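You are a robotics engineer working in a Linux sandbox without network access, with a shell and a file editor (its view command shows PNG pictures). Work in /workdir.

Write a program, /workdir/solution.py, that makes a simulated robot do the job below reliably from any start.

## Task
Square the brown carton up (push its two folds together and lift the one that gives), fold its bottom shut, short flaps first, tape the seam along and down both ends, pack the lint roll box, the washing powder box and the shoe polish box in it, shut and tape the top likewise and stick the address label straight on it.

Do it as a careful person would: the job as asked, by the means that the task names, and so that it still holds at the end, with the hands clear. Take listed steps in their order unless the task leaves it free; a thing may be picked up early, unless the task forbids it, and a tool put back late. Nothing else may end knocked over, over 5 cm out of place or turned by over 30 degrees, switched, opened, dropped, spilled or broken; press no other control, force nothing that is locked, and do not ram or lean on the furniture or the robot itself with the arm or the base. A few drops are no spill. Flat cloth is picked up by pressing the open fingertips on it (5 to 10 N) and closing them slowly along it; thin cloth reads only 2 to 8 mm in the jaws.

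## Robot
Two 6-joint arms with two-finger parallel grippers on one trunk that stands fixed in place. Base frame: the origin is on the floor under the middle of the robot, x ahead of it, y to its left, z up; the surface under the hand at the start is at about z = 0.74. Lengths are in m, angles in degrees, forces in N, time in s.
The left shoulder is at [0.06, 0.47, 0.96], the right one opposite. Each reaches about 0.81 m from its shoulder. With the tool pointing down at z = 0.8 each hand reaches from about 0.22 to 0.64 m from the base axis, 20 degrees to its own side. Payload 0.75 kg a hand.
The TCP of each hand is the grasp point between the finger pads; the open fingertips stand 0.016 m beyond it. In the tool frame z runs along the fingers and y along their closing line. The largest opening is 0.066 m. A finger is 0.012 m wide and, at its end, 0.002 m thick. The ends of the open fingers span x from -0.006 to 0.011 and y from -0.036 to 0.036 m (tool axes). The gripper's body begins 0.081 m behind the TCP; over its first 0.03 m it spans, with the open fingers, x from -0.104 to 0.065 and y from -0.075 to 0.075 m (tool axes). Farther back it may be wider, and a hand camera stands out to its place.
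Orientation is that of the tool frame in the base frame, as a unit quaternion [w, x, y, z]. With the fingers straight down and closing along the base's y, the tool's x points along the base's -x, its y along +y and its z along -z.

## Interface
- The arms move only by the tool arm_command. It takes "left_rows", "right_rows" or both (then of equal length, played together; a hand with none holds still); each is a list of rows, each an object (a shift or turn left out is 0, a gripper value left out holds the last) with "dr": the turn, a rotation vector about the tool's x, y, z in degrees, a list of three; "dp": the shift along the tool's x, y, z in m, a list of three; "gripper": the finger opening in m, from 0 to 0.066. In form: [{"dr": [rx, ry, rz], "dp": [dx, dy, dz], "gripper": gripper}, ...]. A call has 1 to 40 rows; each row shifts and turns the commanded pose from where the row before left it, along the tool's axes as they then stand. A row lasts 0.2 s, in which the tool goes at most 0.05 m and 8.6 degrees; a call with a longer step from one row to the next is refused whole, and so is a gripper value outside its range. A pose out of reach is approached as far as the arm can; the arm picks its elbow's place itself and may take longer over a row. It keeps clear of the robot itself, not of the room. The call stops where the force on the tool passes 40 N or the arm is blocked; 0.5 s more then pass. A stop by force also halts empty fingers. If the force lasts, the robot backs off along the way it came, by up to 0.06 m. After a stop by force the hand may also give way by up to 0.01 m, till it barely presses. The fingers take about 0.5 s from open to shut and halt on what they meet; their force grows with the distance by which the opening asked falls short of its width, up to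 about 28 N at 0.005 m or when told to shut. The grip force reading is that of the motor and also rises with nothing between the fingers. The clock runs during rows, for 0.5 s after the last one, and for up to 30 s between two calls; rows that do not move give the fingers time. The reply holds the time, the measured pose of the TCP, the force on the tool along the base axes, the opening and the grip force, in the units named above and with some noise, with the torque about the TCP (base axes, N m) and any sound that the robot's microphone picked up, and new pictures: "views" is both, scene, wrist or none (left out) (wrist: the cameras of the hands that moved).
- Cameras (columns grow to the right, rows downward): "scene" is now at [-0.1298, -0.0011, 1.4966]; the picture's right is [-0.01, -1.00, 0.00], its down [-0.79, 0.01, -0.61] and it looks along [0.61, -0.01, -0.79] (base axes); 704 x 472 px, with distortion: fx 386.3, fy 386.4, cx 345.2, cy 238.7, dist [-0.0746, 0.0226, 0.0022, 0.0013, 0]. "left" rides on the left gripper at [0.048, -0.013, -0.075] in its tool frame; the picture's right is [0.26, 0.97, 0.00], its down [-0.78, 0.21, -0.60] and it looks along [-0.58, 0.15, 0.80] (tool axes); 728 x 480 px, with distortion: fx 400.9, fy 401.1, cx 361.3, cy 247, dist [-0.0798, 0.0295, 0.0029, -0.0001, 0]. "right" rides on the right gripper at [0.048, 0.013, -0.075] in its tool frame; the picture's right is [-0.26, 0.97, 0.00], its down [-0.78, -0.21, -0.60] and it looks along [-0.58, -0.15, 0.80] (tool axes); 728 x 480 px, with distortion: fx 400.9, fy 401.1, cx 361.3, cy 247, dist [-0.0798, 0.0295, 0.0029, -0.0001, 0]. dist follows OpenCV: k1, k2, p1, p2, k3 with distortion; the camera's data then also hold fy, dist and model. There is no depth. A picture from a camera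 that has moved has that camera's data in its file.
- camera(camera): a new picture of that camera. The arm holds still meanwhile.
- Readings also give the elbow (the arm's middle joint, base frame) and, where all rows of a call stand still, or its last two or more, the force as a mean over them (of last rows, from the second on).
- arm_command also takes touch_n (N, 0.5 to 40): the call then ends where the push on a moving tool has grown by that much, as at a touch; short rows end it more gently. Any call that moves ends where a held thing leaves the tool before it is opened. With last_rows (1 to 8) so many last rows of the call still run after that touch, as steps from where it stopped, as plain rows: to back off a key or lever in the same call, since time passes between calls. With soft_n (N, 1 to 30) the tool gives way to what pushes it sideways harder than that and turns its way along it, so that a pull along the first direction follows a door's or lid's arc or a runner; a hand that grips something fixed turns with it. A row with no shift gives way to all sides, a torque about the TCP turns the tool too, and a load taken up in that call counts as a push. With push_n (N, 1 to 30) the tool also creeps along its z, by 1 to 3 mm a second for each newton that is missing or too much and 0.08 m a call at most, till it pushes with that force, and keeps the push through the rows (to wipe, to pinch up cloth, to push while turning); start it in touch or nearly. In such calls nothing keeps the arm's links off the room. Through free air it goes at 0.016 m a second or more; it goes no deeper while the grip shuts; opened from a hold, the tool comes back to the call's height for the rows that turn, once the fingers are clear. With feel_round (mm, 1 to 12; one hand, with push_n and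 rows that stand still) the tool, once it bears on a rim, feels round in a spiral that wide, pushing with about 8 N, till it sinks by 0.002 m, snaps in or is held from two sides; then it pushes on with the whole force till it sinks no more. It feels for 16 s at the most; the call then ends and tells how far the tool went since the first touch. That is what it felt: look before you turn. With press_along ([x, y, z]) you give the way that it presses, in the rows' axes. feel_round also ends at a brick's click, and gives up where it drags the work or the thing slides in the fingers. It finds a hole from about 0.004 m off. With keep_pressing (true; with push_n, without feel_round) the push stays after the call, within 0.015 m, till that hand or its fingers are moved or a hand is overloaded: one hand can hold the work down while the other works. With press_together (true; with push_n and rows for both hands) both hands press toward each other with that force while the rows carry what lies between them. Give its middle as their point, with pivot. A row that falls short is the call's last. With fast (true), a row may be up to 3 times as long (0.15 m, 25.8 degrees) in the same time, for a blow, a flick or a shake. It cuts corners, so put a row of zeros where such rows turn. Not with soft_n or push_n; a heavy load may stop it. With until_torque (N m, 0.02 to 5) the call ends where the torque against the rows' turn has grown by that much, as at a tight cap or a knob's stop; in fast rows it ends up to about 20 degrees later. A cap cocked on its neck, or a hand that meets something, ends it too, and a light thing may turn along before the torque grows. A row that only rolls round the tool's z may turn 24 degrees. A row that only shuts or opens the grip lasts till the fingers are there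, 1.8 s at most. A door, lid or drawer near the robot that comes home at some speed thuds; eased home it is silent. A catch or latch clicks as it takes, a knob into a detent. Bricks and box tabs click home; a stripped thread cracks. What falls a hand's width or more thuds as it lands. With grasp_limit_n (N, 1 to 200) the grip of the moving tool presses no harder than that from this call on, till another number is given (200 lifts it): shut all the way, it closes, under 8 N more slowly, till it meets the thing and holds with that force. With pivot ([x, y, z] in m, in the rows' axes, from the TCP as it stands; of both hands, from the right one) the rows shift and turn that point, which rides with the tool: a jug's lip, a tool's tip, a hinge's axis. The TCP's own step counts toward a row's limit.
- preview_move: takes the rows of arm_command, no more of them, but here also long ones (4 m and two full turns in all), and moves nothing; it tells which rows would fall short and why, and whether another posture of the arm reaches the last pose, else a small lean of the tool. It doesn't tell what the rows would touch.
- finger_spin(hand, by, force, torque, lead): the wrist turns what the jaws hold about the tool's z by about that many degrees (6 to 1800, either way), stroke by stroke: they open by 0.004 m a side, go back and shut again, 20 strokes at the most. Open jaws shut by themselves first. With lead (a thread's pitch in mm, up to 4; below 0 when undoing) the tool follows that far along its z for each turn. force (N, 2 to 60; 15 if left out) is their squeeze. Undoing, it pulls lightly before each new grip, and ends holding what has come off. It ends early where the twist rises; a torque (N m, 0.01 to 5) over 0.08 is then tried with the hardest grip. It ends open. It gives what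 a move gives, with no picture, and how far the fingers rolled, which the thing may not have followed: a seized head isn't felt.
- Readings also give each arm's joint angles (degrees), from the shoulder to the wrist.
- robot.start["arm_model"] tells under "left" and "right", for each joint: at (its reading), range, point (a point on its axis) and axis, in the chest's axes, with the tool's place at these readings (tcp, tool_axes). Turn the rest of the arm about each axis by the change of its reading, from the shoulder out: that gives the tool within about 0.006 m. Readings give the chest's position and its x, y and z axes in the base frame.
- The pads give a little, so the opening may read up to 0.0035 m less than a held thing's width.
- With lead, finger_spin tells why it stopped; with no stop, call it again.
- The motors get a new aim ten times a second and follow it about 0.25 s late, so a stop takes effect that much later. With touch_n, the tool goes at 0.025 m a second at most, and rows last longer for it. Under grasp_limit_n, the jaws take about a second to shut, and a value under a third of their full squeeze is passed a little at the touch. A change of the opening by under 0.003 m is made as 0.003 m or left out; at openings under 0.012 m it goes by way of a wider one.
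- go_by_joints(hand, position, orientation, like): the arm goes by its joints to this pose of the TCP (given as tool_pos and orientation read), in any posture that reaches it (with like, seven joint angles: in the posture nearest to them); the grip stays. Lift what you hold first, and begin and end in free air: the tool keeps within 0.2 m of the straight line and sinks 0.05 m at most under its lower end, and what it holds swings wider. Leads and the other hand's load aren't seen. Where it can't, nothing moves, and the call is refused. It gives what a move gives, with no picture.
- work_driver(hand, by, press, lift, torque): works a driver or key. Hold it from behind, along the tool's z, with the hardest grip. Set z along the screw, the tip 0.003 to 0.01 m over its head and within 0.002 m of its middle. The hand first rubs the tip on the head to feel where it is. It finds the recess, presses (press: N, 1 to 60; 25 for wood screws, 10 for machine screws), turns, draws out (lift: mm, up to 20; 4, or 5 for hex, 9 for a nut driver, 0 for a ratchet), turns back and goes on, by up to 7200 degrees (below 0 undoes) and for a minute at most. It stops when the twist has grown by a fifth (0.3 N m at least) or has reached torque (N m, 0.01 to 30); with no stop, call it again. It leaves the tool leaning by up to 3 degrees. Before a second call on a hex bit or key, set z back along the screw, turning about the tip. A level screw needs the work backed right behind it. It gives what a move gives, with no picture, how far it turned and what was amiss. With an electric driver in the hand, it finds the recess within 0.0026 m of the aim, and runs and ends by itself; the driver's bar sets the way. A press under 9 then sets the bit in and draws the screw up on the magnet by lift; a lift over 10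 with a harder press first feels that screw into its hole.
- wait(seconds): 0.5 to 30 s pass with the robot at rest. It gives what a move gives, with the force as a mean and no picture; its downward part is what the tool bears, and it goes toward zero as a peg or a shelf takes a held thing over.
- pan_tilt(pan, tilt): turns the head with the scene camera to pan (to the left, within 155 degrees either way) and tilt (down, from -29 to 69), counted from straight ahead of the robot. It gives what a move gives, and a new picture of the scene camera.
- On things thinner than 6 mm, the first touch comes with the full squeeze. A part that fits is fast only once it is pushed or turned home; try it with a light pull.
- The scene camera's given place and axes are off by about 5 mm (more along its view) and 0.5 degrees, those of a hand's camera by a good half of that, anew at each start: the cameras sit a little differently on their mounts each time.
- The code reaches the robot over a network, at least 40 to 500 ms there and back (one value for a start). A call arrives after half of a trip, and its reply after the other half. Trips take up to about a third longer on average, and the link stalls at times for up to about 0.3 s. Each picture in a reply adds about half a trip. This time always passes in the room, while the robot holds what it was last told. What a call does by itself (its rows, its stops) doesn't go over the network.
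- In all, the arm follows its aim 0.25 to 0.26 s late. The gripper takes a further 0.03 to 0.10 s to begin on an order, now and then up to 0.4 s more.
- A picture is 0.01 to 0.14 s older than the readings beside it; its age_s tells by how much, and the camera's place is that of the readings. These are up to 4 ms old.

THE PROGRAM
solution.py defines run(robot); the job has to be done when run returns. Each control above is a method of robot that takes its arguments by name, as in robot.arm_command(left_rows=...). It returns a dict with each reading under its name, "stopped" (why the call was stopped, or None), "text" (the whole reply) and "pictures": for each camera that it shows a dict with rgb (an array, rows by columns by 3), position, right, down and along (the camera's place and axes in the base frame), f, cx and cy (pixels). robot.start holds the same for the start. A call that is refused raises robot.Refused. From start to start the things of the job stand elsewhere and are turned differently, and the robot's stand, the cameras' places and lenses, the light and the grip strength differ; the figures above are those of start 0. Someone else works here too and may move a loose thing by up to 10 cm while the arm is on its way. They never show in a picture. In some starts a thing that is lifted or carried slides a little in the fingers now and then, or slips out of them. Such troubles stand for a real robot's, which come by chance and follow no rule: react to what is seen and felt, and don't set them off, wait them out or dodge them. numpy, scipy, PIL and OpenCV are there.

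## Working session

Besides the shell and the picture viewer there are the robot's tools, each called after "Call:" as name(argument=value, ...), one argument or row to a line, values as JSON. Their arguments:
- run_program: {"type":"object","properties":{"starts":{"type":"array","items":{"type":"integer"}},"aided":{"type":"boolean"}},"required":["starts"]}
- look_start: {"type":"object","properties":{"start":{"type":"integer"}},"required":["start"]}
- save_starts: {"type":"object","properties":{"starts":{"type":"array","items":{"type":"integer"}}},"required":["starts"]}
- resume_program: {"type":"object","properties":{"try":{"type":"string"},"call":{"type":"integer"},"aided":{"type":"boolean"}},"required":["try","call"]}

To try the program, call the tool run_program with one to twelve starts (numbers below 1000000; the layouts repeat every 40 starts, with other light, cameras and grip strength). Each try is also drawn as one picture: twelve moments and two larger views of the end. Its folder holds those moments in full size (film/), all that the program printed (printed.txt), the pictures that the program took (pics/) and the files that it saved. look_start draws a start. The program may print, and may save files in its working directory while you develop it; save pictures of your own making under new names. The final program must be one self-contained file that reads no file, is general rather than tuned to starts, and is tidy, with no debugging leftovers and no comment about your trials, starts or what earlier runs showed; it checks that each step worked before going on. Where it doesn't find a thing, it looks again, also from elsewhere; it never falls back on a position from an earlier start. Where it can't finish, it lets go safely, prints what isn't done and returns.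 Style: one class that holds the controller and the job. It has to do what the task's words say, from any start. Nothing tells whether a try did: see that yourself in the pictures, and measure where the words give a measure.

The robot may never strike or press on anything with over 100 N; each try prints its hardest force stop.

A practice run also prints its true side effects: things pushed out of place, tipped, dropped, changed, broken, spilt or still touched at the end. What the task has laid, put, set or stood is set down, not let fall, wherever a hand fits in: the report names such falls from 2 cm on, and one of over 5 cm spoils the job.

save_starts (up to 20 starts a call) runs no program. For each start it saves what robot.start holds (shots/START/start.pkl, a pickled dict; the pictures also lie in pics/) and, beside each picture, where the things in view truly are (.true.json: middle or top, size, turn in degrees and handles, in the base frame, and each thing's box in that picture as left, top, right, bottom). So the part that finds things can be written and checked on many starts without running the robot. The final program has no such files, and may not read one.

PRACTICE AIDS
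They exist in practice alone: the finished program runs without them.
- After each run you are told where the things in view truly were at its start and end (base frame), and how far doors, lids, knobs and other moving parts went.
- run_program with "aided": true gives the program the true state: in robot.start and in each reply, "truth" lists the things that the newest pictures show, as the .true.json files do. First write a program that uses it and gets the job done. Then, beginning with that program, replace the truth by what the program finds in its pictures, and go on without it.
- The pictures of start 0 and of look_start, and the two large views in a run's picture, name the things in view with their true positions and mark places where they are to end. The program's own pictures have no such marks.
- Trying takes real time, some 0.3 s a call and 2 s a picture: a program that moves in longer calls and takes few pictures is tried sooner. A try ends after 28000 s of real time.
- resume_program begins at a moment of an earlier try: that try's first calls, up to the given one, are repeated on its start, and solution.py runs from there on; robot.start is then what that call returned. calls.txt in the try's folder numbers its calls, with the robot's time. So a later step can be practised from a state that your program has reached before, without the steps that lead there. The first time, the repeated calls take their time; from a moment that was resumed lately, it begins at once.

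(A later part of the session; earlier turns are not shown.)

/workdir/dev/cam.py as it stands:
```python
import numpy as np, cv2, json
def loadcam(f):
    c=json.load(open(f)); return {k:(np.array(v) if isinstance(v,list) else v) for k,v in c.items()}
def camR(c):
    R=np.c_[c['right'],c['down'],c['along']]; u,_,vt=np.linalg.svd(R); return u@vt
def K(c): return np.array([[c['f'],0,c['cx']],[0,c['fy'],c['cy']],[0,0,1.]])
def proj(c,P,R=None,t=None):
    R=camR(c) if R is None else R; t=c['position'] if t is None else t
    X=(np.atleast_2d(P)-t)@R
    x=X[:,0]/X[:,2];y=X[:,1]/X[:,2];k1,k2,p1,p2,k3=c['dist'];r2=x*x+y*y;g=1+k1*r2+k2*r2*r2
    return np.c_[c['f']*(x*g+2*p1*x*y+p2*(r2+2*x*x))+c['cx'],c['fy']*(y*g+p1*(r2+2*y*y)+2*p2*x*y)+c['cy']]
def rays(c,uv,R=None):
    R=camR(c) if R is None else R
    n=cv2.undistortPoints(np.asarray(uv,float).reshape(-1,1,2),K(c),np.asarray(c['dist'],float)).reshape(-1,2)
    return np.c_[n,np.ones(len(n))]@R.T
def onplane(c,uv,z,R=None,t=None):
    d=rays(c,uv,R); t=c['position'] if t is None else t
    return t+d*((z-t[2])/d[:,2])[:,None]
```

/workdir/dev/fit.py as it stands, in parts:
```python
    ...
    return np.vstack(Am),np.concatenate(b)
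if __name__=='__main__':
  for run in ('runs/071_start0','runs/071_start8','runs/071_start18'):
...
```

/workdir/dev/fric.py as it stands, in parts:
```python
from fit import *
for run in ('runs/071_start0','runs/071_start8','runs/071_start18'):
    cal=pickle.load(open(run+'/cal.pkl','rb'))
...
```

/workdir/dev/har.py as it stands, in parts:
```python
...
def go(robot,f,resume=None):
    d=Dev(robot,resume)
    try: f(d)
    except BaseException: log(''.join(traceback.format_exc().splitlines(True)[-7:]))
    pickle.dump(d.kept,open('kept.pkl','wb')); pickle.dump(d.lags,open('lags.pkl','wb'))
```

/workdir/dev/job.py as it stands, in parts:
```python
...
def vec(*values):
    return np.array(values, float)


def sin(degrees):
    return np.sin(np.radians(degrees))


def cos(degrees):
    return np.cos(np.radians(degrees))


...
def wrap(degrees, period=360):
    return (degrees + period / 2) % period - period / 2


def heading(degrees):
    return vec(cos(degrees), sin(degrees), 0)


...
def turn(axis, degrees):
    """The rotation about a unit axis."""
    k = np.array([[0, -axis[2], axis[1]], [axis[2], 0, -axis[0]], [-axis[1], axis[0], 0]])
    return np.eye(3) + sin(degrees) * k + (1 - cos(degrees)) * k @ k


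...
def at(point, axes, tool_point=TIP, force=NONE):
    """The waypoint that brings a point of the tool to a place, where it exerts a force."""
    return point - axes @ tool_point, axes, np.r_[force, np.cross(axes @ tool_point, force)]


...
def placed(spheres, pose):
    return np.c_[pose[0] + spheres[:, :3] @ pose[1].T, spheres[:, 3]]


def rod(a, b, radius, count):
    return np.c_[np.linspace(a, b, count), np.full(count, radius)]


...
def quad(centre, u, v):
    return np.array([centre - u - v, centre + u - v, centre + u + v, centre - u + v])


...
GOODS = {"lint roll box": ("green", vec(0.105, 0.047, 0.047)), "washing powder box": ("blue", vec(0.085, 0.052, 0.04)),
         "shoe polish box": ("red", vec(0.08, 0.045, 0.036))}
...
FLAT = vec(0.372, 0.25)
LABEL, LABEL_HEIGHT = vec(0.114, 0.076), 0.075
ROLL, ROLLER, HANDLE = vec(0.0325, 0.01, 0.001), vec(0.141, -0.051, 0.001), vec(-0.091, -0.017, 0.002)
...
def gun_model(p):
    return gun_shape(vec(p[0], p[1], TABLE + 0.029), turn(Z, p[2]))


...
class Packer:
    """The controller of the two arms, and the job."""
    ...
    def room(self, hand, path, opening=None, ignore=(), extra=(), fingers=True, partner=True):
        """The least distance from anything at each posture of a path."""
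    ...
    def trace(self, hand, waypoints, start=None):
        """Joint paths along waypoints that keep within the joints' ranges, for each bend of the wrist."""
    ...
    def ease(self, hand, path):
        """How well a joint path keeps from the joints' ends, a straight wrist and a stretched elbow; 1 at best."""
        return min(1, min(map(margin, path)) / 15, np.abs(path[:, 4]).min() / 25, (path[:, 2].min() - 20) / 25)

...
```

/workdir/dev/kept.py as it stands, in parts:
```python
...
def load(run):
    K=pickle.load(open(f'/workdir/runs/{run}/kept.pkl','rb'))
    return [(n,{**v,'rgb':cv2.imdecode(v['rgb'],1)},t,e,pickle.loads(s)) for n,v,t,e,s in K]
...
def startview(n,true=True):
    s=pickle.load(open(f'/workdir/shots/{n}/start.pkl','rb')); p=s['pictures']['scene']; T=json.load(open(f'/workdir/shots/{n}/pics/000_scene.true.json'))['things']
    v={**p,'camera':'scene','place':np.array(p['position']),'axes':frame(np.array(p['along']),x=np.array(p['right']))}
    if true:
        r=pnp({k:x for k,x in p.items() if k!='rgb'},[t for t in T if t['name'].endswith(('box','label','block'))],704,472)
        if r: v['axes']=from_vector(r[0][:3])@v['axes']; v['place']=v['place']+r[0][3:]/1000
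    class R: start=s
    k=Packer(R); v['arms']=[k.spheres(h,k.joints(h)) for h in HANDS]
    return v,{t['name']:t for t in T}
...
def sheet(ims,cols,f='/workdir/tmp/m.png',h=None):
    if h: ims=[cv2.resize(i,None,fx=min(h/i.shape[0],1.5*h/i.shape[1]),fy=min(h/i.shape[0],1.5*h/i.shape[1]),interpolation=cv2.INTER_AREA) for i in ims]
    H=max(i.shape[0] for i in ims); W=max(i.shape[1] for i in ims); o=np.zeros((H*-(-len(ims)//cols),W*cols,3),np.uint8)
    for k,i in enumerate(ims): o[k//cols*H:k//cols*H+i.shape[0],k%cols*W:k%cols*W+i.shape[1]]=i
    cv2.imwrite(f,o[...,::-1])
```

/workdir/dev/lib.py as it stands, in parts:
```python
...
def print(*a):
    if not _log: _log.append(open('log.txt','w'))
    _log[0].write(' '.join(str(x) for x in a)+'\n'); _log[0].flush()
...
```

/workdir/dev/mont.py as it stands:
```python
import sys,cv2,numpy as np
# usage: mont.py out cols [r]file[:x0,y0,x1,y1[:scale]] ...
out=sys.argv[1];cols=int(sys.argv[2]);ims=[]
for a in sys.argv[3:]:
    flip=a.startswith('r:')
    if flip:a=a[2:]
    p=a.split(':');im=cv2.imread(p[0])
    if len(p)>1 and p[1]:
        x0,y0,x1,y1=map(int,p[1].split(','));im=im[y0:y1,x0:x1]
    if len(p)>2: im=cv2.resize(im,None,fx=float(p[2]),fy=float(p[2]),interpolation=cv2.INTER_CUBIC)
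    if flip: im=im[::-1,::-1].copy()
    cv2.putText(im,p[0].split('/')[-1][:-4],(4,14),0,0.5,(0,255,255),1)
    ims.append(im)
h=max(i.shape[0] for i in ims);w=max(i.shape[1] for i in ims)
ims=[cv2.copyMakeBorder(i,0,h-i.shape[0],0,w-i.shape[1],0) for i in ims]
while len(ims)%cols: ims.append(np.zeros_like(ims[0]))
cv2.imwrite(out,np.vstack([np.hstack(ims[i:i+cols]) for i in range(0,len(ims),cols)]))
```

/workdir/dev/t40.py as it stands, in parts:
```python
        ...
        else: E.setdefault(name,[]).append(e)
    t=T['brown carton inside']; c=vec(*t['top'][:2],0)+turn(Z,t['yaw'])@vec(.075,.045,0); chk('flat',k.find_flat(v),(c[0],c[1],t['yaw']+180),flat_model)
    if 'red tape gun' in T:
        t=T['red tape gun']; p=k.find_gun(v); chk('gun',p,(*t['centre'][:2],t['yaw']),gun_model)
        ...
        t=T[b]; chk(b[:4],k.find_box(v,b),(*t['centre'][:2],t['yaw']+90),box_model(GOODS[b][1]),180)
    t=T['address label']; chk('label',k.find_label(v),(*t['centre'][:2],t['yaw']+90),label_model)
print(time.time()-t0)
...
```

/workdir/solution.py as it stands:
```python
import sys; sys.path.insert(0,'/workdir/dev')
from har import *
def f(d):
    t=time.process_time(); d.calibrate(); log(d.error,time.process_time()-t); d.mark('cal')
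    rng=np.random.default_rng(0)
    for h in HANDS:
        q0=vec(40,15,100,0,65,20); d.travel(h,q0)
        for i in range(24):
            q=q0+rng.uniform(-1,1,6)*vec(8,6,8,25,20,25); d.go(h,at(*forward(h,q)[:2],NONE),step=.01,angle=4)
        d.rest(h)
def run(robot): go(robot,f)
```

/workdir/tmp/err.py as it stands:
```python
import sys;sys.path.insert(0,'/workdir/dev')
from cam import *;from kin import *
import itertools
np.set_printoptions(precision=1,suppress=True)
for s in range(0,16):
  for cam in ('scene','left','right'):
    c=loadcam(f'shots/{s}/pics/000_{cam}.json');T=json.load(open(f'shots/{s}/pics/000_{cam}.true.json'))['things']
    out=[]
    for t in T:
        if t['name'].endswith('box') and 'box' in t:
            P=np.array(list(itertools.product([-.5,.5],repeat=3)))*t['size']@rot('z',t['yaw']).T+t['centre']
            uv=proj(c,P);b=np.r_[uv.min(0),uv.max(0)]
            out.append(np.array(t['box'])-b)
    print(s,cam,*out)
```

```bash
cd /workdir; cat > dev/lay2.py <<'E'
from kept import *
def layout(n):
    T={t['name']:t for t in json.load(open(f'/workdir/shots/{n}/pics/000_scene.true.json'))['things']}
    t=T['brown carton inside']; c=vec(*t['top'][:2],0)+turn(Z,t['yaw'])@vec(.075,.045,0); L={'flat':vec(c[0],c[1],wrap(t['yaw']+180))}
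    if 'red tape gun' in T: t=T['red tape gun']; L['gun']=vec(*t['centre'][:2],t['yaw'])
    else: L['gun']=vec(.42,-.5,10)
    for b in list(GOODS)+['address label']: t=T[b]; L[b.replace('address ','')]=vec(*t['centre'][:2],wrap(t['yaw']+90,180))
    return L
S=300
def px(p): return np.round(np.stack([(0.42-p[...,1])*S,(0.75-p[...,0])*S],-1)).astype(np.int32)
def rect(im,p,size,col,off=0,th=-1):
    q=quad(vec(p[0],p[1],0)+heading(p[2])*off,heading(p[2])*size[0]/2,heading(p[2]+90)*size[1]/2)
    cv2.fillPoly(im,[px(q)],col) if th<0 else cv2.polylines(im,[px(q)],True,col,th)
def plot(L,n):
    im=np.full((int(.6*S),int(1.02*S),3),235,np.uint8); im[-1]=0; im[:,-1]=0
    cv2.line(im,tuple(px(vec(.222,.5))),tuple(px(vec(.222,-.7))),(150,150,150))
    rect(im,L['flat'],FLAT,(200,160,110)); rect(im,L['label'],(.12,.118),(60,60,80),.026); rect(im,L['label'],LABEL,(255,255,255))
    for f in gun_model(L['gun'])[0]: cv2.fillPoly(im,[px(f)],(230,120,0))
    for b,col in zip(GOODS,((0,170,0),(0,80,255),(220,0,0))): rect(im,L[b],GOODS[b][1],col)
    cv2.putText(im,str(n),(3,15),0,.5,(0,0,0)); return im
if __name__=='__main__':
    ims=[]
    for n in range(40):
        L=layout(n); im=plot(L,n); rect(im,(.36,-.08,150),(.227,.157),(0,0,0),th=1); ims.append(im)
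    sheet(ims,6)
    A=np.array([[*layout(n)['gun'],*layout(n)['label']] for n in range(40)]); print(A.min(0),A.max(0),np.median(A,0))
E
cd dev; python3 lay2.py
```

```text
[  0.344  -0.503 -11.      0.355   0.12  -39.   ] [ 0.514 -0.317 32.     0.6    0.343 34.   ] [ 0.42   -0.4165  5.      0.4915  0.2245  0.5   ]
```

View /workdir/tmp/m.png

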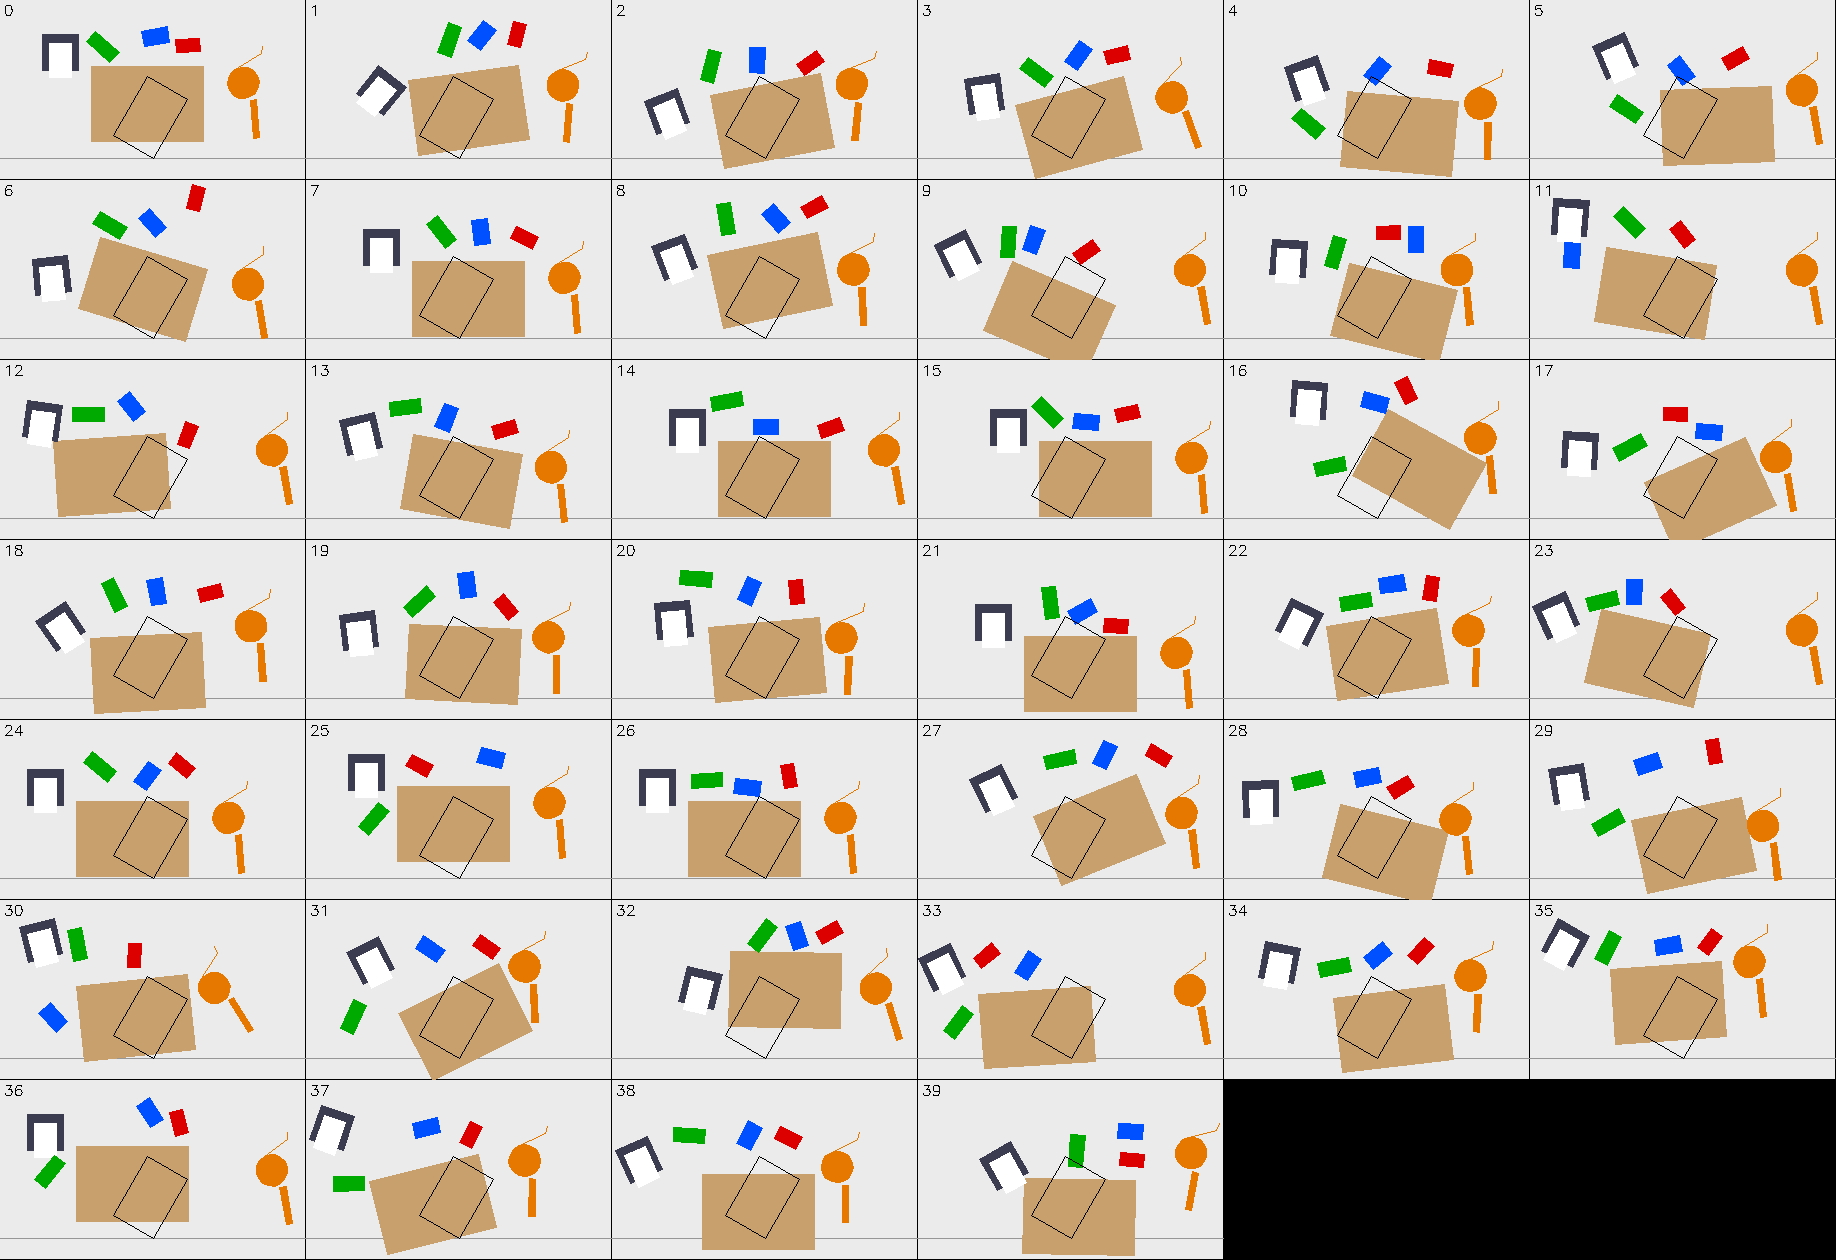

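```bash
cd /workdir; for r in runs/0[1-6]*_start*; do echo -n "$(basename $r | cut -c1-3):$(grep -o "Dev(robot[^)]*)" $r/solution.py | head -1 | sed "s/Dev(robot//; s/_start0'//; s/[(')]//g") "; done; echo; sed -n 120,200p dev/lib.py | cut -c1-220; cat dev/show.sh
```

```text
010:,009,18 011: 012:,011,22 013: 014: 015:,014,31 016:,014,33 017:,014,31 018:,017,38 019:,017,38 020:,017,38 021:,020,58 022:,020,64 023: 024:,023,7 025:,023,7 026:,023,7 027:,026,14 028:,026,14 029: 030:,020,44 031:,030,51 032:,031,71 033:,031,71 034:,031,71 035:,034,93 036:,035,97 037: 038: 039:,035,97 040:,034,93 041:,034,93 042:,034,93 043:,034,93 044:,034,93 045:,044,131 046: 047:,044,101 048:,044,101 049:,048,114 050:,048,114 051:,048,114 052:,051,128 053:,051,128 054:,053,154 055:,053,154 056:,055,184 057:,056,187 058:,055,184 059:,055,184 060:,059,196 061:,059,196 062:,059,188 063:,059,196 064:,063,205 065:,063,201 066:,063,201 067:,059,185 068:,059,188 069:,059,188 
    def touch(s,h,d,n=6,v=0.003):
        d=np.array(d,float); goal=s.cmd[h][0]+d; u=unit(d); last=None
        for i in range(6):
            p,R=s.cmd[h]
            if (goal-p)@u<0.0005 or s.go(**{h:(goal,R)},v=v,touch_n=n): return False
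            now=s.pose(h)[0]@u
            if last is not None and now-last<0.0015: return True
            last=now
    KQ=A(1.25,4.6,4.0,1.0,1.6,0.2)
    def loaded(s,h,p,R,F,tip=A(0,0,0)):
        """command that makes the tool at (p,R) exert F at tool point tip"""
        q=iknear(h,p,R,s.q(h)); F=np.array(F,float)
        P,R2,_,_=fk(h,q+jac(h,q).T@np.r_[F,np.cross(R@tip,F)]/s.KQ)
        return P,R2
def at(p,R,tip=A(0.0,0,0.016)): return (np.array(p)-R@tip,R)
def sn(a): return np.sin(np.radians(a))
def cs(a): return np.cos(np.radians(a))
ROLLER=A(0.1415,-0.0505,0); GRIP=A(-0.059,-0.017,-0.005)
def gunR(az,beta):
    u=A(cs(az),sn(az),0); Y0=np.cross(u,Z)
    return np.c_[-cs(beta)*Z-sn(beta)*Y0,-sn(beta)*Z+cs(beta)*Y0,-u]
def gunpose(p,az,beta,g=40,pt=ROLLER):
    G=gunR(az,beta); return np.array(p)+G@(GRIP-pt),G@rot('y',-g)@DOWN
def sqpose(c,M,h,tilt,roll,gap,tip=A(0.0025,0,0.016)):
    """hand h on the end wall of a carton with centre c, axes M (x,y=long axis,z); roll: direction the hand leans to, from M z toward -M x"""
    s=SG[h]; up=M@A(-sn(roll),0,cs(roll)); n=M[:,1]*s
    R=frame(n*cs(tilt)-up*sn(tilt),x=-up)
    return at(c-n*gap,R,tip)
def track(h,poses,q):
    out=[]
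    for p,R in poses:
        c=ik(h,p,R)
        if not c: return None
        c=[q+(x-q+180)%360-180 for x in c]; q=min(c,key=lambda x:np.abs(x-q).sum()); out.append(q)
    return np.array(out)
def dense(poses,v=0.02,w=5):
    out=[poses[0]]
    for p1,R1 in poses[1:]:
        p0,R0=out[-1]; d=rv(R0.T@R1); n=int(max(np.linalg.norm(p1-p0)/v,np.linalg.norm(d)/w))+1
        out+=[(p0+(p1-p0)*(i+1)/n,R0@fromrv(d*(i+1)/n)) for i in range(n)]
    return out
def branch(h,poses):
    P=dense(poses); best=None
    for q in ik(h,*P[0]):
        T=track(h,P,q)
        if T is None: continue
        m=min(margin(x) for x in T)
        if best is None or min(m,15)-0.01*abs(q[3])>best[0]: best=(min(m,15)-0.01*abs(q[3]),q,m,T)
    if best is None: print('UNREACHABLE',h,[len(ik(h,*x)) for x in poses]); raise SystemExit
    print('branch',h,best[1].round(),best[3][-1].round(),'margin',round(best[2]),'minq4',np.abs(best[3][:,4]).min().round())
    return best[1]
def begin(d,h,poses,**k): d.jgo(h,*poses[0],q=branch(h,poses),quiet=True,**k)
def park(d,h,**k): d.jgo(h,A(0.3,-SG[h]*0.42,1.1),DOWN,quiet=True,**k)
def boxframe(d,end='bottom'):
    L,Rr=[np.array(d.truth[n+' '+end+' flap']['pivot']) for n in ('left','right')]
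    c=(L+Rr)/2; a=unit((L-Rr)*A(1,1,0)); a*=np.sign(a[1]); return c,np.cross(a,Z),a
def step(d,**k):
    k={'v':0.006,'w':5,**k}
    ok=d.go(quiet=True,views='scene',**k); d.say(d.r['truth']); print('    ',*[(d.r[h+'_force'],((d.cmd[h][0]-d.pose(h)[0])*1000).round().astype(int).tolist(),d.r[h+'_width']) for h in HANDS])
    if not ok: raise SystemExit
def takegun(d):
    g=d.truth['red tape gun']; M=rot('z',g['yaw']); C=np.array(g['centre'])
    R=M@rot('y',-10)@DOWN; p=C+M@A(-0.105,-0.02,-0.004)
    d.jgo('right',p-R[:,2]*0.12,R,gr=0.05,quiet=True)
    d.go(right=(p,R),v=0.015,quiet=True)
    d.go(gr=0.0,hold=3,quiet=True,grasp_limit_n=200)
    L=0.25; N=p+M@A(L,0,0)
    d.go(right=[(N+M@A(-L*cs(a),0,L*sn(a)+0.01),R) for a in (20,40,60,80)],v=0.02,quiet=True)
    p=A(0.42,-0.35,1.1)
    d.go(right=[(p,R),(p,M@rot('y',-18)@DOWN),(p,M@rot('y',-10)@DOWN)],v=0.02,hold=2,quiet=True)
def guntool(d):
    g=d.truth['red tape gun']; p,R=d.pose('right'); v=np.array(g['centre'])-g['handles'][0]
    print('   gun tilt',g['tilt'],'v_tool',R.T@v,'handle_tool',R.T@(g['handles'][0]-p),g['foot_top_z'],d.r['right_width'])
def guninhand(d):
    g=d.truth['red tape gun']; p,R=d.pose('right'); v=R.T@(np.array(g['centre'])-g['handles'][0])
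    sw=np.degrees(np.arctan2(v[0],v[2])); ln=np.degrees(np.arcsin(v[1]/np.linalg.norm(v)))-10.25
    M=rot('x',-ln)@rot('y',sw)@np.c_[Z,Y,-X]; o=R.T@(np.array(g['centre'])-p)
    print('   gun swing',round(sw,1),'lean',round(ln,1),'roller',p+R@(o+M@ROLLER),'in tool',o+M@ROLLER)
    return o,M
def gunat(held,p,u,b,side=0):
    """roller at p, travel direction u (horizontal), handle leaning back by b"""
#!/bin/bash
# show.sh n cols crop scale tail : log + montage of last n scene pictures
cd /workdir; R=$(ls -dt runs/* | head -1); echo $R; cat $R/log.txt | tail -${5:-60} | sed -E 's/[fKlr][BT]=-?0\.[0-4] ?//g; s/inside:\[[^]]*\] y[-0-9.]* tNone //; s/brown carton:/C/'
python3 dev/mont.py tmp/m.png ${2:-3} $(ls $R/pics/*_scene.png | grep -v /000_ | tail -${1:-6} | sed "s/\$/:${3:-180,80,560,340}:${4:-1.3}/")
```

```bash
cd /workdir; for r in 017 020 030 031 034 044 048 051 053 055 059; do echo "-- $r"; tail -n +4 runs/${r}_start0/solution.py | cut -c1-260; done; tail -8 dev/lib.py | cut -c1-200
```

```text
-- 017
    d=Dev(robot,('014_start0',31))
    tip=A(0.0025,-0.033,0.016)
    p,R=d.pose('right'); t=p+R@tip; print(t)
    pl,Rl=d.pose('left')
    d.go(left=(pl+A(0,0.0,0.0),Rl),right=(p+A(0,0.003,-0.004),R),v=0.01)
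    d.touch('right',[0,0,-0.035]); d.look()
    d.rel('left',[0,0.06,0.03]); d.rel('left',[0,0.1,0.2]); d.look()
    p,R=d.cmd['right']; th0=d.truth['left wall']['now']
    arc=lambda th:(p+0.15*A(0,cs(th0)-cs(th),sn(th)-sn(th0)),R)
    for th in (100,110,120,135):
        d.go(right=[arc(th-5),arc(th)],v=0.01); d.look()
    for th in (120,105,90,75,60):
        q,R=arc(th); d.go(right=(q+Z*0.008,R),v=0.01); d.look()
    d.rel('right',[0,-0.05,0.06]); d.look()
-- 020
    d=Dev(robot,('017_start0',38))
    d.rel('right',[0,0,-0.004])
    tip=A(0.0025,-0.033,0.016); p,R=d.pose('right'); t=p+R@tip
    for a,F in ((12,5),(4,5),(-3,6),(-4,18)):
        d.go(right=d.loaded('right',*at(t,frame(A(0,sn(a),-cs(a)),x=-X),tip),A(0,0,-F),A(0,0,0.016)),w=3)
    d.look()
    tl=A(0.0025,0,0.016)
    H=A(0.363,0.117,0.82)
    def P(a,r=0.055):
        u=np.clip(a/90,0,1)
        R=frame(A(0.4,-0.87,-0.35)*(1-u)+u*A(0.85,-0.45,-0.3),x=-Z)
        return at(H+A(-r*cs(a),-r*sn(a),0),R,tl)
    p,R=P(-30)
    d.jgo('left',p+A(0,0.03,0.1),R); d.go(left=(p,R))
    def arc(a0,a1):
        d.go(left=[P(a) for a in np.linspace(a0,a1,int(abs(a1-a0)/10)+2)],v=0.01,quiet=True)
    a0=-30
    for a in (60,90,120,145):
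        arc(a0,a); d.look(); a0=a-85; arc(a,a0); d.look()
    arc(a0,0); d.look()
-- 030
    d=Dev(robot,('020_start0',44))
    d.go(left=(A(0.35,0.45,1.05),DOWN),quiet=True)
    p,R=d.pose('right'); 
    # carry the top over to the left
    for th in (100,110,120,135,150,165,178):
        q=p+0.15*A(0,-cs(th),sn(th)-1)
        d.go(right=d.loaded('right',q,R,A(0,3,-16),A(0,0,0.016)),v=0.01,hold=1); d.look()
    for i in range(4):
        d.rel('right',[0,-0.02,0.05],v=0.01); d.look()
-- 031
    d=Dev(robot,('030_start0',51))
    p,R=d.pose('right'); 
    for dy,z in ((-0.02,0.85),(-0.04,0.825),(-0.05,0.80),(-0.05,0.775),(-0.05,0.766)):
        d.go(right=d.loaded('right',A(p[0]-0.01,p[1]+dy,z),R,A(0,0,-6),A(0,0,0.016)),v=0.01,hold=1); d.look()
    for i in range(4):
        d.rel('right',[0,-0.02,0.05],v=0.01); d.look()
    d.take(robot.wait(seconds=10)); d.look()
-- 034
    d=Dev(robot,('031_start0',71))
    c=d.truth['brown carton']; M=rot('z',c['yaw']+90); C=np.array(c['centre'])+A(0,0,0.077)
    G=C+M@A(-0.126+0.022,0,0.077)
    def RR(M,e): return M@rot('y',e)@frame(X,x=-Y)
    R=RR(M,35)
    d.jgo('right',G-R[:,2]*0.05-X*0.03,R,gr=0.066)
    d.go(right=(G,R),v=0.015); d.look()
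    d.go(gr=0,hold=4); d.look()
    G1=A(0.44,-0.08,0.74+0.252-0.022+0.04)
    for a,e in ((20,50),(40,70),(60,90),(75,105),(90,112)):
        u=a/90; x=G[0]+(G1[0]-G[0])*u**2*0.7
        d.go(right=(A(x,G[1]+(G1[1]-G[1])*u,0.74+0.23*sn(a)+0.155*cs(a)+0.03*u+0.04*u**4),RR(M,e)),v=0.015,w=4); d.look()
    p,R=d.cmd['right']; p[2]=0.74+0.227
    d.go(right=(p,R),v=0.008); d.look()
    d.go(right=(p,RR(M,92)),w=3); d.look()
    d.go(gr=0.04,hold=3); d.rel('right',[0,0,0.08]); d.look()
    print(d.truth['brown carton'])
-- 044
    d=Dev(robot,('034_start0',93))
    k=d.truth['back bottom flap']; a=unit(k['axis']); a=a*np.sign(a[1]); up=unit(np.array(k['centre'])-k['pivot'])
    G=np.array(k['pivot'])+up*0.055-a*0.06; R=frame(-up+a*0.4,x=a)
    c,f,a=boxframe(d); T=rot('z',90-np.degrees(np.arctan2(a[1],a[0]))); G2=A(0.34,0,c[2])+T@(G-c)
    P=[(G+up*0.05,R),(G,R),(G2+Z*0.006,T@R),(G2+up*0.06,T@R)]
    begin(d,'right',P,gr=0.05); d.go(right=P[1],v=0.015); d.go(gr=0,hold=4); d.go(right=P[2],v=0.01,w=3); d.go(gr=0.04,hold=3); d.go(right=P[3]); park(d,'right',gr=0); d.look()
    for h in ('left','right'):
        c,f,a=boxframe(d); u=a*SG[h]; H=c-u*0.11
        def Q(th,dz=0):
            e=th*0.5
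            return at(H+u*0.075*sn(th)+Z*(0.075*cs(th)+dz),frame(u*cs(e)-Z*sn(e),x=-u*sn(e)-Z*cs(e)),A(0.017,0,-0.012))
        P=[Q(0,0.04),Q(0,-0.012)]+[Q(t,np.interp(t,(0,30),(-0.012,-0.003))) for t in range(10,100,10)]+[Q(60,0.02),Q(50,0.06)]
        begin(d,h,P,**{'g'+h[0]:0})
        for p in P[1:]:
            d.go(**{h:p},v=0.005,quiet=True,views='scene'); d.say(d.r['truth']); print('    ',d.r[h+'_force'],(d.cmd[h][0]-d.pose(h)[0]).round(4))
        park(d,h); d.look()
    c,f,a=boxframe(d); h='right'; e=41
    R=frame(a*cs(e)-Z*sn(e),x=Z)
    B=lambda z: at(c+a*0.074+f*0.035+Z*z,R,A(-0.006,0,0.016))
    P=[B(0.11),B(0.04),B(0.02),B(0.0),B(-0.008)]
    begin(d,h,P)
    for p in P[1:]:
        d.go(**{h:p},v=0.005,quiet=True,views='scene'); d.say(d.r['truth']); print('    ',d.r[h+'_force'],(d.cmd[h][0]-d.pose(h)[0]).round(4))
-- 048
    d=Dev(robot,('044_start0',101))
    def step(**k):
        ok=d.go(v=0.006,w=5,quiet=True,views='scene',**k); d.say(d.r['truth']); print('    ',*[(d.r[h+'_force'],((d.cmd[h][0]-d.pose(h)[0])*1000).round()) for h in HANDS])
        if not ok: raise SystemExit
    c,f,a=boxframe(d)
    def RR(h,e,roll=0):
        u=a*SG[h]; return frame(u*cs(e)-Z*sn(e),x=-u*sn(e)-Z*cs(e))@rot('z',roll)
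    yi=np.sign(RR('left',0)[:,1]@f)
    def short(h,lat,y):
        u=a*SG[h]; H=c-u*0.11+f*lat
        Q=lambda th,dz: at(H+u*0.075*sn(th)+Z*(0.075*cs(th)+dz),RR(h,th*0.15),A(0.014,y,-0.004))
        return [Q(0,0.04),Q(0,-0.008)]+[Q(t,np.interp(t,(0,30),(-0.008,-0.002))) for t in range(10,80,10)]+[at(H+Z*z,RR(h,e),A(0.021,y,s)) for z,e,s in ((0.012,15,-0.05),(0.0,22,-0.035),(-0.012,32,-0.028))]
    PL=short('left',-0.035,yi*0.038); PR=short('right',0.035,0)
    u=-a; H=c-u*0.11-f*0.035
    sw=[at(H+Z*(np.interp(r,(0,45,90,110),(0.019,0.018,0.007,0.01))-0.012),RR('left',32,-yi*r),A(0.0025,yi*0.042,-0.028)) for r in range(10,111,10)]
    F=c-u*0.11-f*0.076+Z*0.004
    dn=[at(F+u*0.03+(f*sn(t)+Z*cs(t))*0.058+(Z*sn(t)-f*cs(t))*0.004+Z*z,RR('left',50,-yi*r),A(0.0025,-yi*0.033,0.014)) for t,r,z in ((50,100,0),(65,95,0),(80,90,0),(90,90,-0.015))]
    begin(d,'left',PL+sw+dn,gl=0.066); begin(d,'right',PR,gr=0)
    for l,r in zip(PL[1:],PR[1:]): step(left=l,right=r)
    for l in sw[1::2]+sw[-1:]+dn: step(left=l)
-- 051
    d=Dev(robot,('048_start0',114))
    c,f,a=boxframe(d)
    p,R=d.cmd['left']; step(d,left=(p+Z*0.03+a*0.02,R)); step(d,left=[(p+Z*0.05+a*0.09,R),(p+Z*0.17+a*0.09+f*0.08,R)],v=0.02)
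    c,f,a=boxframe(d); u=-a; H=c-u*0.11+f*0.02
    R=frame(f*sn(12)-Z*cs(12),x=-f); yi=np.sign(R[:,1]@u)
    P=[at(H+u*0.042+Z*0.12,R,A(0.0025,yi*0.033,0.014))]+[at(H+(u*sn(t)+Z*cs(t))*0.05+Z*0.003,R,A(0.0025,yi*0.033,0.014)) for t in (50,75,95,115,135)]
    begin(d,'left',[(P[0][0]+Z*0.04+a*0.06,R)]+P); step(d,left=P[0],v=0.02)
    for l in P[1:]: step(d,left=l)
    step(d,left=at(H+u*0.001-Z*0.04,R,A(0.0025,0,0.014)))
    step(d,gl=0,hold=6,grasp_limit_n=10)
    step(d,gl=0.066,hold=3)
    step(d,left=P[3]); step(d,left=P[0],v=0.015)
-- 053
    d=Dev(robot,('051_start0',128))
    def longflap(h,side,t0,s=0.04,y=45):
        c,f,a=boxframe(d); u=a*SG[h]; n=-f*side; K=c-u*(0.11-s)-n*0.076+Z*0.004; g=u*cs(y)+n*sn(y)
        RR=lambda e: frame(g*cs(e)-Z*sn(e),x=-Z)
        Q=lambda t,dz: at(K+(n*sn(t)+Z*cs(t))*0.075+Z*dz,RR(max(t,0)*0.2),A(0.016,0,-0.012))
        return [Q(t0,0.04),Q(t0,-0.01)]+[Q(t,np.interp(t,(10,40),(-0.01,-0.003))) for t in range(t0+10,76,10)]+[at(K+n*r+Z*z,RR(e),A(0.006,0,0.014)) for r,z,e in ((0.066,0.008,25),(0.058,-0.008,35))]
    P=longflap('left',-1,0)
    d.rel('left',(0,0.1,0.04),gl=0,quiet=True)
    begin(d,'left',P)
    for l in P[1:]: step(d,left=l)
    c,f,a=boxframe(d)
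    p,R=d.cmd['right']; step(d,right=(p+Z*0.025-a*0.01,R)); step(d,right=(p+Z*0.11-a*0.09,R),v=0.02)
    P=longflap('right',1,-16)
    begin(d,'right',P)
    for r in P[1:]: step(d,right=r)
    d.go(left=(d.cmd['left'][0]+A(0,0.02,0.1),d.cmd['left'][1]),right=(d.cmd['right'][0]+A(0,-0.02,0.1),d.cmd['right'][1]),v=0.01,quiet=True)
    park(d,'left'); park(d,'right'); d.look()
-- 055
    d=Dev(robot,('053_start0',154))
    c,f,a=boxframe(d); u=a; n=-f; K=c-u*0.06-n*0.076+Z*0.004; g=u*cs(45)+n*sn(45)
    RR=lambda e: frame(g*cs(e)-Z*sn(e),x=-Z)
    p,R=d.cmd['left']
    step(d,left=(p+Z*0.016,R)); step(d,left=(p+Z*0.016-f*0.035,R)); step(d,left=(p-f*0.035,R))
    p,R=d.cmd['right']
    step(d,right=(p+Z*0.035-n*0.01,R))
    T=lambda t,r,e: at(K+(n*sn(t)+Z*cs(t))*r+(Z*sn(t)-n*cs(t))*0.004,RR(e),A(0.006,0,0.014))
    step(d,right=(T(10,0.05,35)[0]+Z*0.04,RR(35)))
    for t in (15,45,75,90,105): step(d,right=T(t,0.05,35))
    p,R=d.cmd['left']
    for t,dl in ((75,Z*0.025-f*0.002),(45,Z*0.045-f*0.015),(25,Z*0.06-f*0.03)): step(d,right=T(t,0.05,35),left=(p+dl,R))
    d.rel('right',(0,-0.1,0.12),quiet=True); d.rel('left',(0.05,0.08,0.08),quiet=True)
    park(d,'right'); d.look()
    c,f,a=boxframe(d)
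    R=frame(-a*cs(45)-Z*sn(45),x=-Z); P=[at(c+a*0.06+Z*z,R,A(0.006,0,0.014)) for z in (0.1,0.05,0.03,0.01,-0.008)]
    begin(d,'left',P,gl=0.066)
    for l,g in zip(P[1:],(0.066,0.06,0.05,0.05)): step(d,left=l,gl=g)
    d.look(); takegun(d); d.head(-15,40); d.look(); guntool(d)
-- 059
    d=Dev(robot,('055_start0',184)); d.v['say']=()
    c=A(0.283,0.02,0.917); a=rot('z',3)@Y; H=guninhand(d)
    d.rel('left',(0,0,-0.012))
    G=lambda s,z,b: gunat(H,c+a*s+Z*z,a,b)
    p=A(0.33,-0.27,1.15)
    d.go(right=[(p,rot('z',t)@DOWN) for t in (0,60,120,183)],quiet=True)
    d.head(-10,55); H=guninhand(d)
    step(d,right=G(-0.16,0.05,20),v=0.015); H=guninhand(d)
    for s,z,b in ((-0.09,0.05,20),(-0.09,0.01,20),(-0.09,-0.005,20),(-0.09,-0.02,20),(-0.07,-0.02,20),(-0.05,-0.02,20),(-0.02,-0.02,20),(0.01,-0.02,20)): step(d,right=G(s,z,b)); guninhand(d)
    print([t['name'] for t in d.r['truth']][10:])
def gstep(d,pose,**k):
    k={'v':0.006,'w':5,**k}
    ok=d.go(right=pose,quiet=True,views='scene',**k); t=d.truth['brown carton']
    g=d.truth['red tape gun']; p,R=d.pose('right'); v=R.T@(np.array(g['centre'])-g['handles'][0])
    sw=np.degrees(np.arctan2(v[0],v[2])); ln=np.degrees(np.arcsin(v[1]/np.linalg.norm(v)))-10.25
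    M=rot('x',-ln)@rot('y',sw)@np.c_[Z,Y,-X]; o=R.T@(np.array(g['centre'])-p); G=R@M
    print(f'#{d.n} C',t['centre'],t['yaw'],'sw %.0f play %.0f'%(sw,ln),'roller',(p+R@(o+M@ROLLER)).round(3),'nose',G[:,0].round(2),'F',d.r['right_force'],((d.cmd['right'][0]-p)*1000).round().astype(in
    if not ok: raise SystemExit
```

```bash
cd /workdir; cat > tmp/g.py <<'E'
import sys; sys.path.insert(0,'/workdir/dev')
from kept import *
class R: start=pickle.load(open('/workdir/shots/0/start.pkl','rb'))
k=Packer(R); DOWN=np.diag([-1.,1,-1]); GRIP=vec(-.105,-.02,-.004)
GS=np.r_[[(*(ROLL+.03*heading(a)),.027) for a in range(0,360,45)],[(*(ROLLER+Z*z),.014) for z in (-.018,0,.018)],rod(vec(-.15,-.017,0),vec(.11,-.03,0),.016,8)]
def hold(sig,rev):
    T=turn(Y,sig-90)@DOWN@turn(Z,180*rev)   # tool axes in gun frame
    return -T.T@GRIP,T.T
def wp(p,u,b,H):
    x=-Z*cos(b)+u*sin(b); y=-u*cos(b)-Z*sin(b); G=np.c_[x,y,np.cross(x,y)]
    return at(p,G@H[1].T,H[0]+H[1]@ROLLER)
def test(cx,cy,az,sig,rev,end=-60):
    H=hold(sig,rev); k.held['right']=placed(GS,H); u=heading(az); out=[]
    for top in (.917,.845):
        c=vec(cx,cy,top); W=[wp(c+u*s+Z*z,u,b,H) for s,z,b in ((-.16,-.05,24),(-.11,-.05,24),(-.115,.012,20),(0,.012,0),(.11,.012,-35),(.128,-.01,end),(.128,-.05,end),(.15,-.05,-30))]
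        P=k.trace('right',W)
        if not P: return None
        p=max(P,key=lambda p:k.ease('right',p)); out+= [k.ease('right',p),k.room('right',p[8:],0.02,partner=False).min()]
    return min(out[::2]),min(out[1::2]),p[0].round(),p[-1].round()
for cx,cy in ((.36,-.08),(.39,-.08),(.39,-.12),(.42,-.12),(.42,-.16),(.39,-.04)):
  for az in (135,150,165):
    o=[]
    for rev in (0,1):
      for sig in (0,20,35,50):
        r=test(cx,cy,az,sig,rev)
        if r: o.append(f'r{rev}s{sig}:{r[0]:.1f}/{r[1]*1000:.0f}')
    print(cx,cy,az,*o)
print(test(.39,-.12,150,35,0),test(.39,-.12,150,35,1))
E
python3 tmp/g.py
```

```text
0.36 -0.08 135
0.36 -0.08 150 r1s50:1.0/-34
0.36 -0.08 165
0.39 -0.08 135
0.39 -0.08 150
0.39 -0.08 165
0.39 -0.12 135 r1s50:0.9/34
0.39 -0.12 150
0.39 -0.12 165
0.42 -0.12 135 r1s50:1.0/34
0.42 -0.12 150
0.42 -0.12 165
0.42 -0.16 135 r1s35:0.4/34 r1s50:1.0/34
0.42 -0.16 150
0.42 -0.16 165
0.39 -0.04 135
0.39 -0.04 150
0.39 -0.04 165
None None
```

```bash
cd /workdir; python3 - <<'E'
s=open('tmp/g.py').read()
s=s[:s.index('for cx,cy in')]+'''
for cx,cy in ((.33,-.04),(.36,-.04),(.33,-.08),(.36,-.08),(.39,-.08),(.33,-.12),(.36,-.12),(.39,-.12),(.36,-.16),(.39,-.16)):
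  o=[]
  for az in (115,125,135,142):
    o.append(f'|{az}')
    for sig in (20,30,40,50,60):
        r=test(cx,cy,az,sig,1)
        if r: o.append(f's{sig}:{r[0]:.1f}/{r[1]*1000:.0f}')
  print(cx,cy,*o)
print(test(.39,-.12,135,50,1))
'''
open('tmp/g.py','w').write(s)
E
python3 tmp/g.py
```

```text
0.33 -0.04 |115 |125 |135 |142 s60:0.6/-40
0.36 -0.04 |115 |125 |135 |142 s60:0.8/-10
0.33 -0.08 |115 |125 |135 |142 s50:0.7/-47 s60:0.7/-40
0.36 -0.08 |115 |125 |135 s60:0.6/9 |142 s50:1.0/-17 s60:0.7/-10
0.39 -0.08 |115 |125 |135 s60:0.7/34 |142 s50:1.0/13 s60:0.7/20
0.33 -0.12 |115 |125 |135 s50:0.5/-25 s60:0.7/-22 |142 s40:0.8/-49 s50:1.0/-47 s60:0.7/-40
0.36 -0.12 |115 |125 |135 s50:0.8/5 s60:0.7/8 |142 s40:1.0/-19 s50:1.0/-17 s60:0.7/-10
0.39 -0.12 |115 |125 |135 s50:0.9/34 s60:0.7/34 |142 s40:0.7/11 s50:1.0/13 s60:0.7/20
0.36 -0.16 |115 |125 s60:0.7/34 |135 s40:0.9/7 s50:1.0/4 s60:0.7/8 |142 s30:0.6/-15 s40:1.0/-19 s50:1.0/-17 s60:0.7/-10
0.39 -0.16 |115 |125 s60:0.7/34 |135 s40:1.0/34 s50:1.0/34 s60:0.7/34 |142 s40:0.7/11 s50:1.0/13 s60:0.7/20
(np.float64(0.9151706631202688), np.float64(0.034325940035470515), array([  1.,  24.,  82.,  57.,  59., -58.]), array([ 89.,  24.,  81., -59.,  63.,  53.]))
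```

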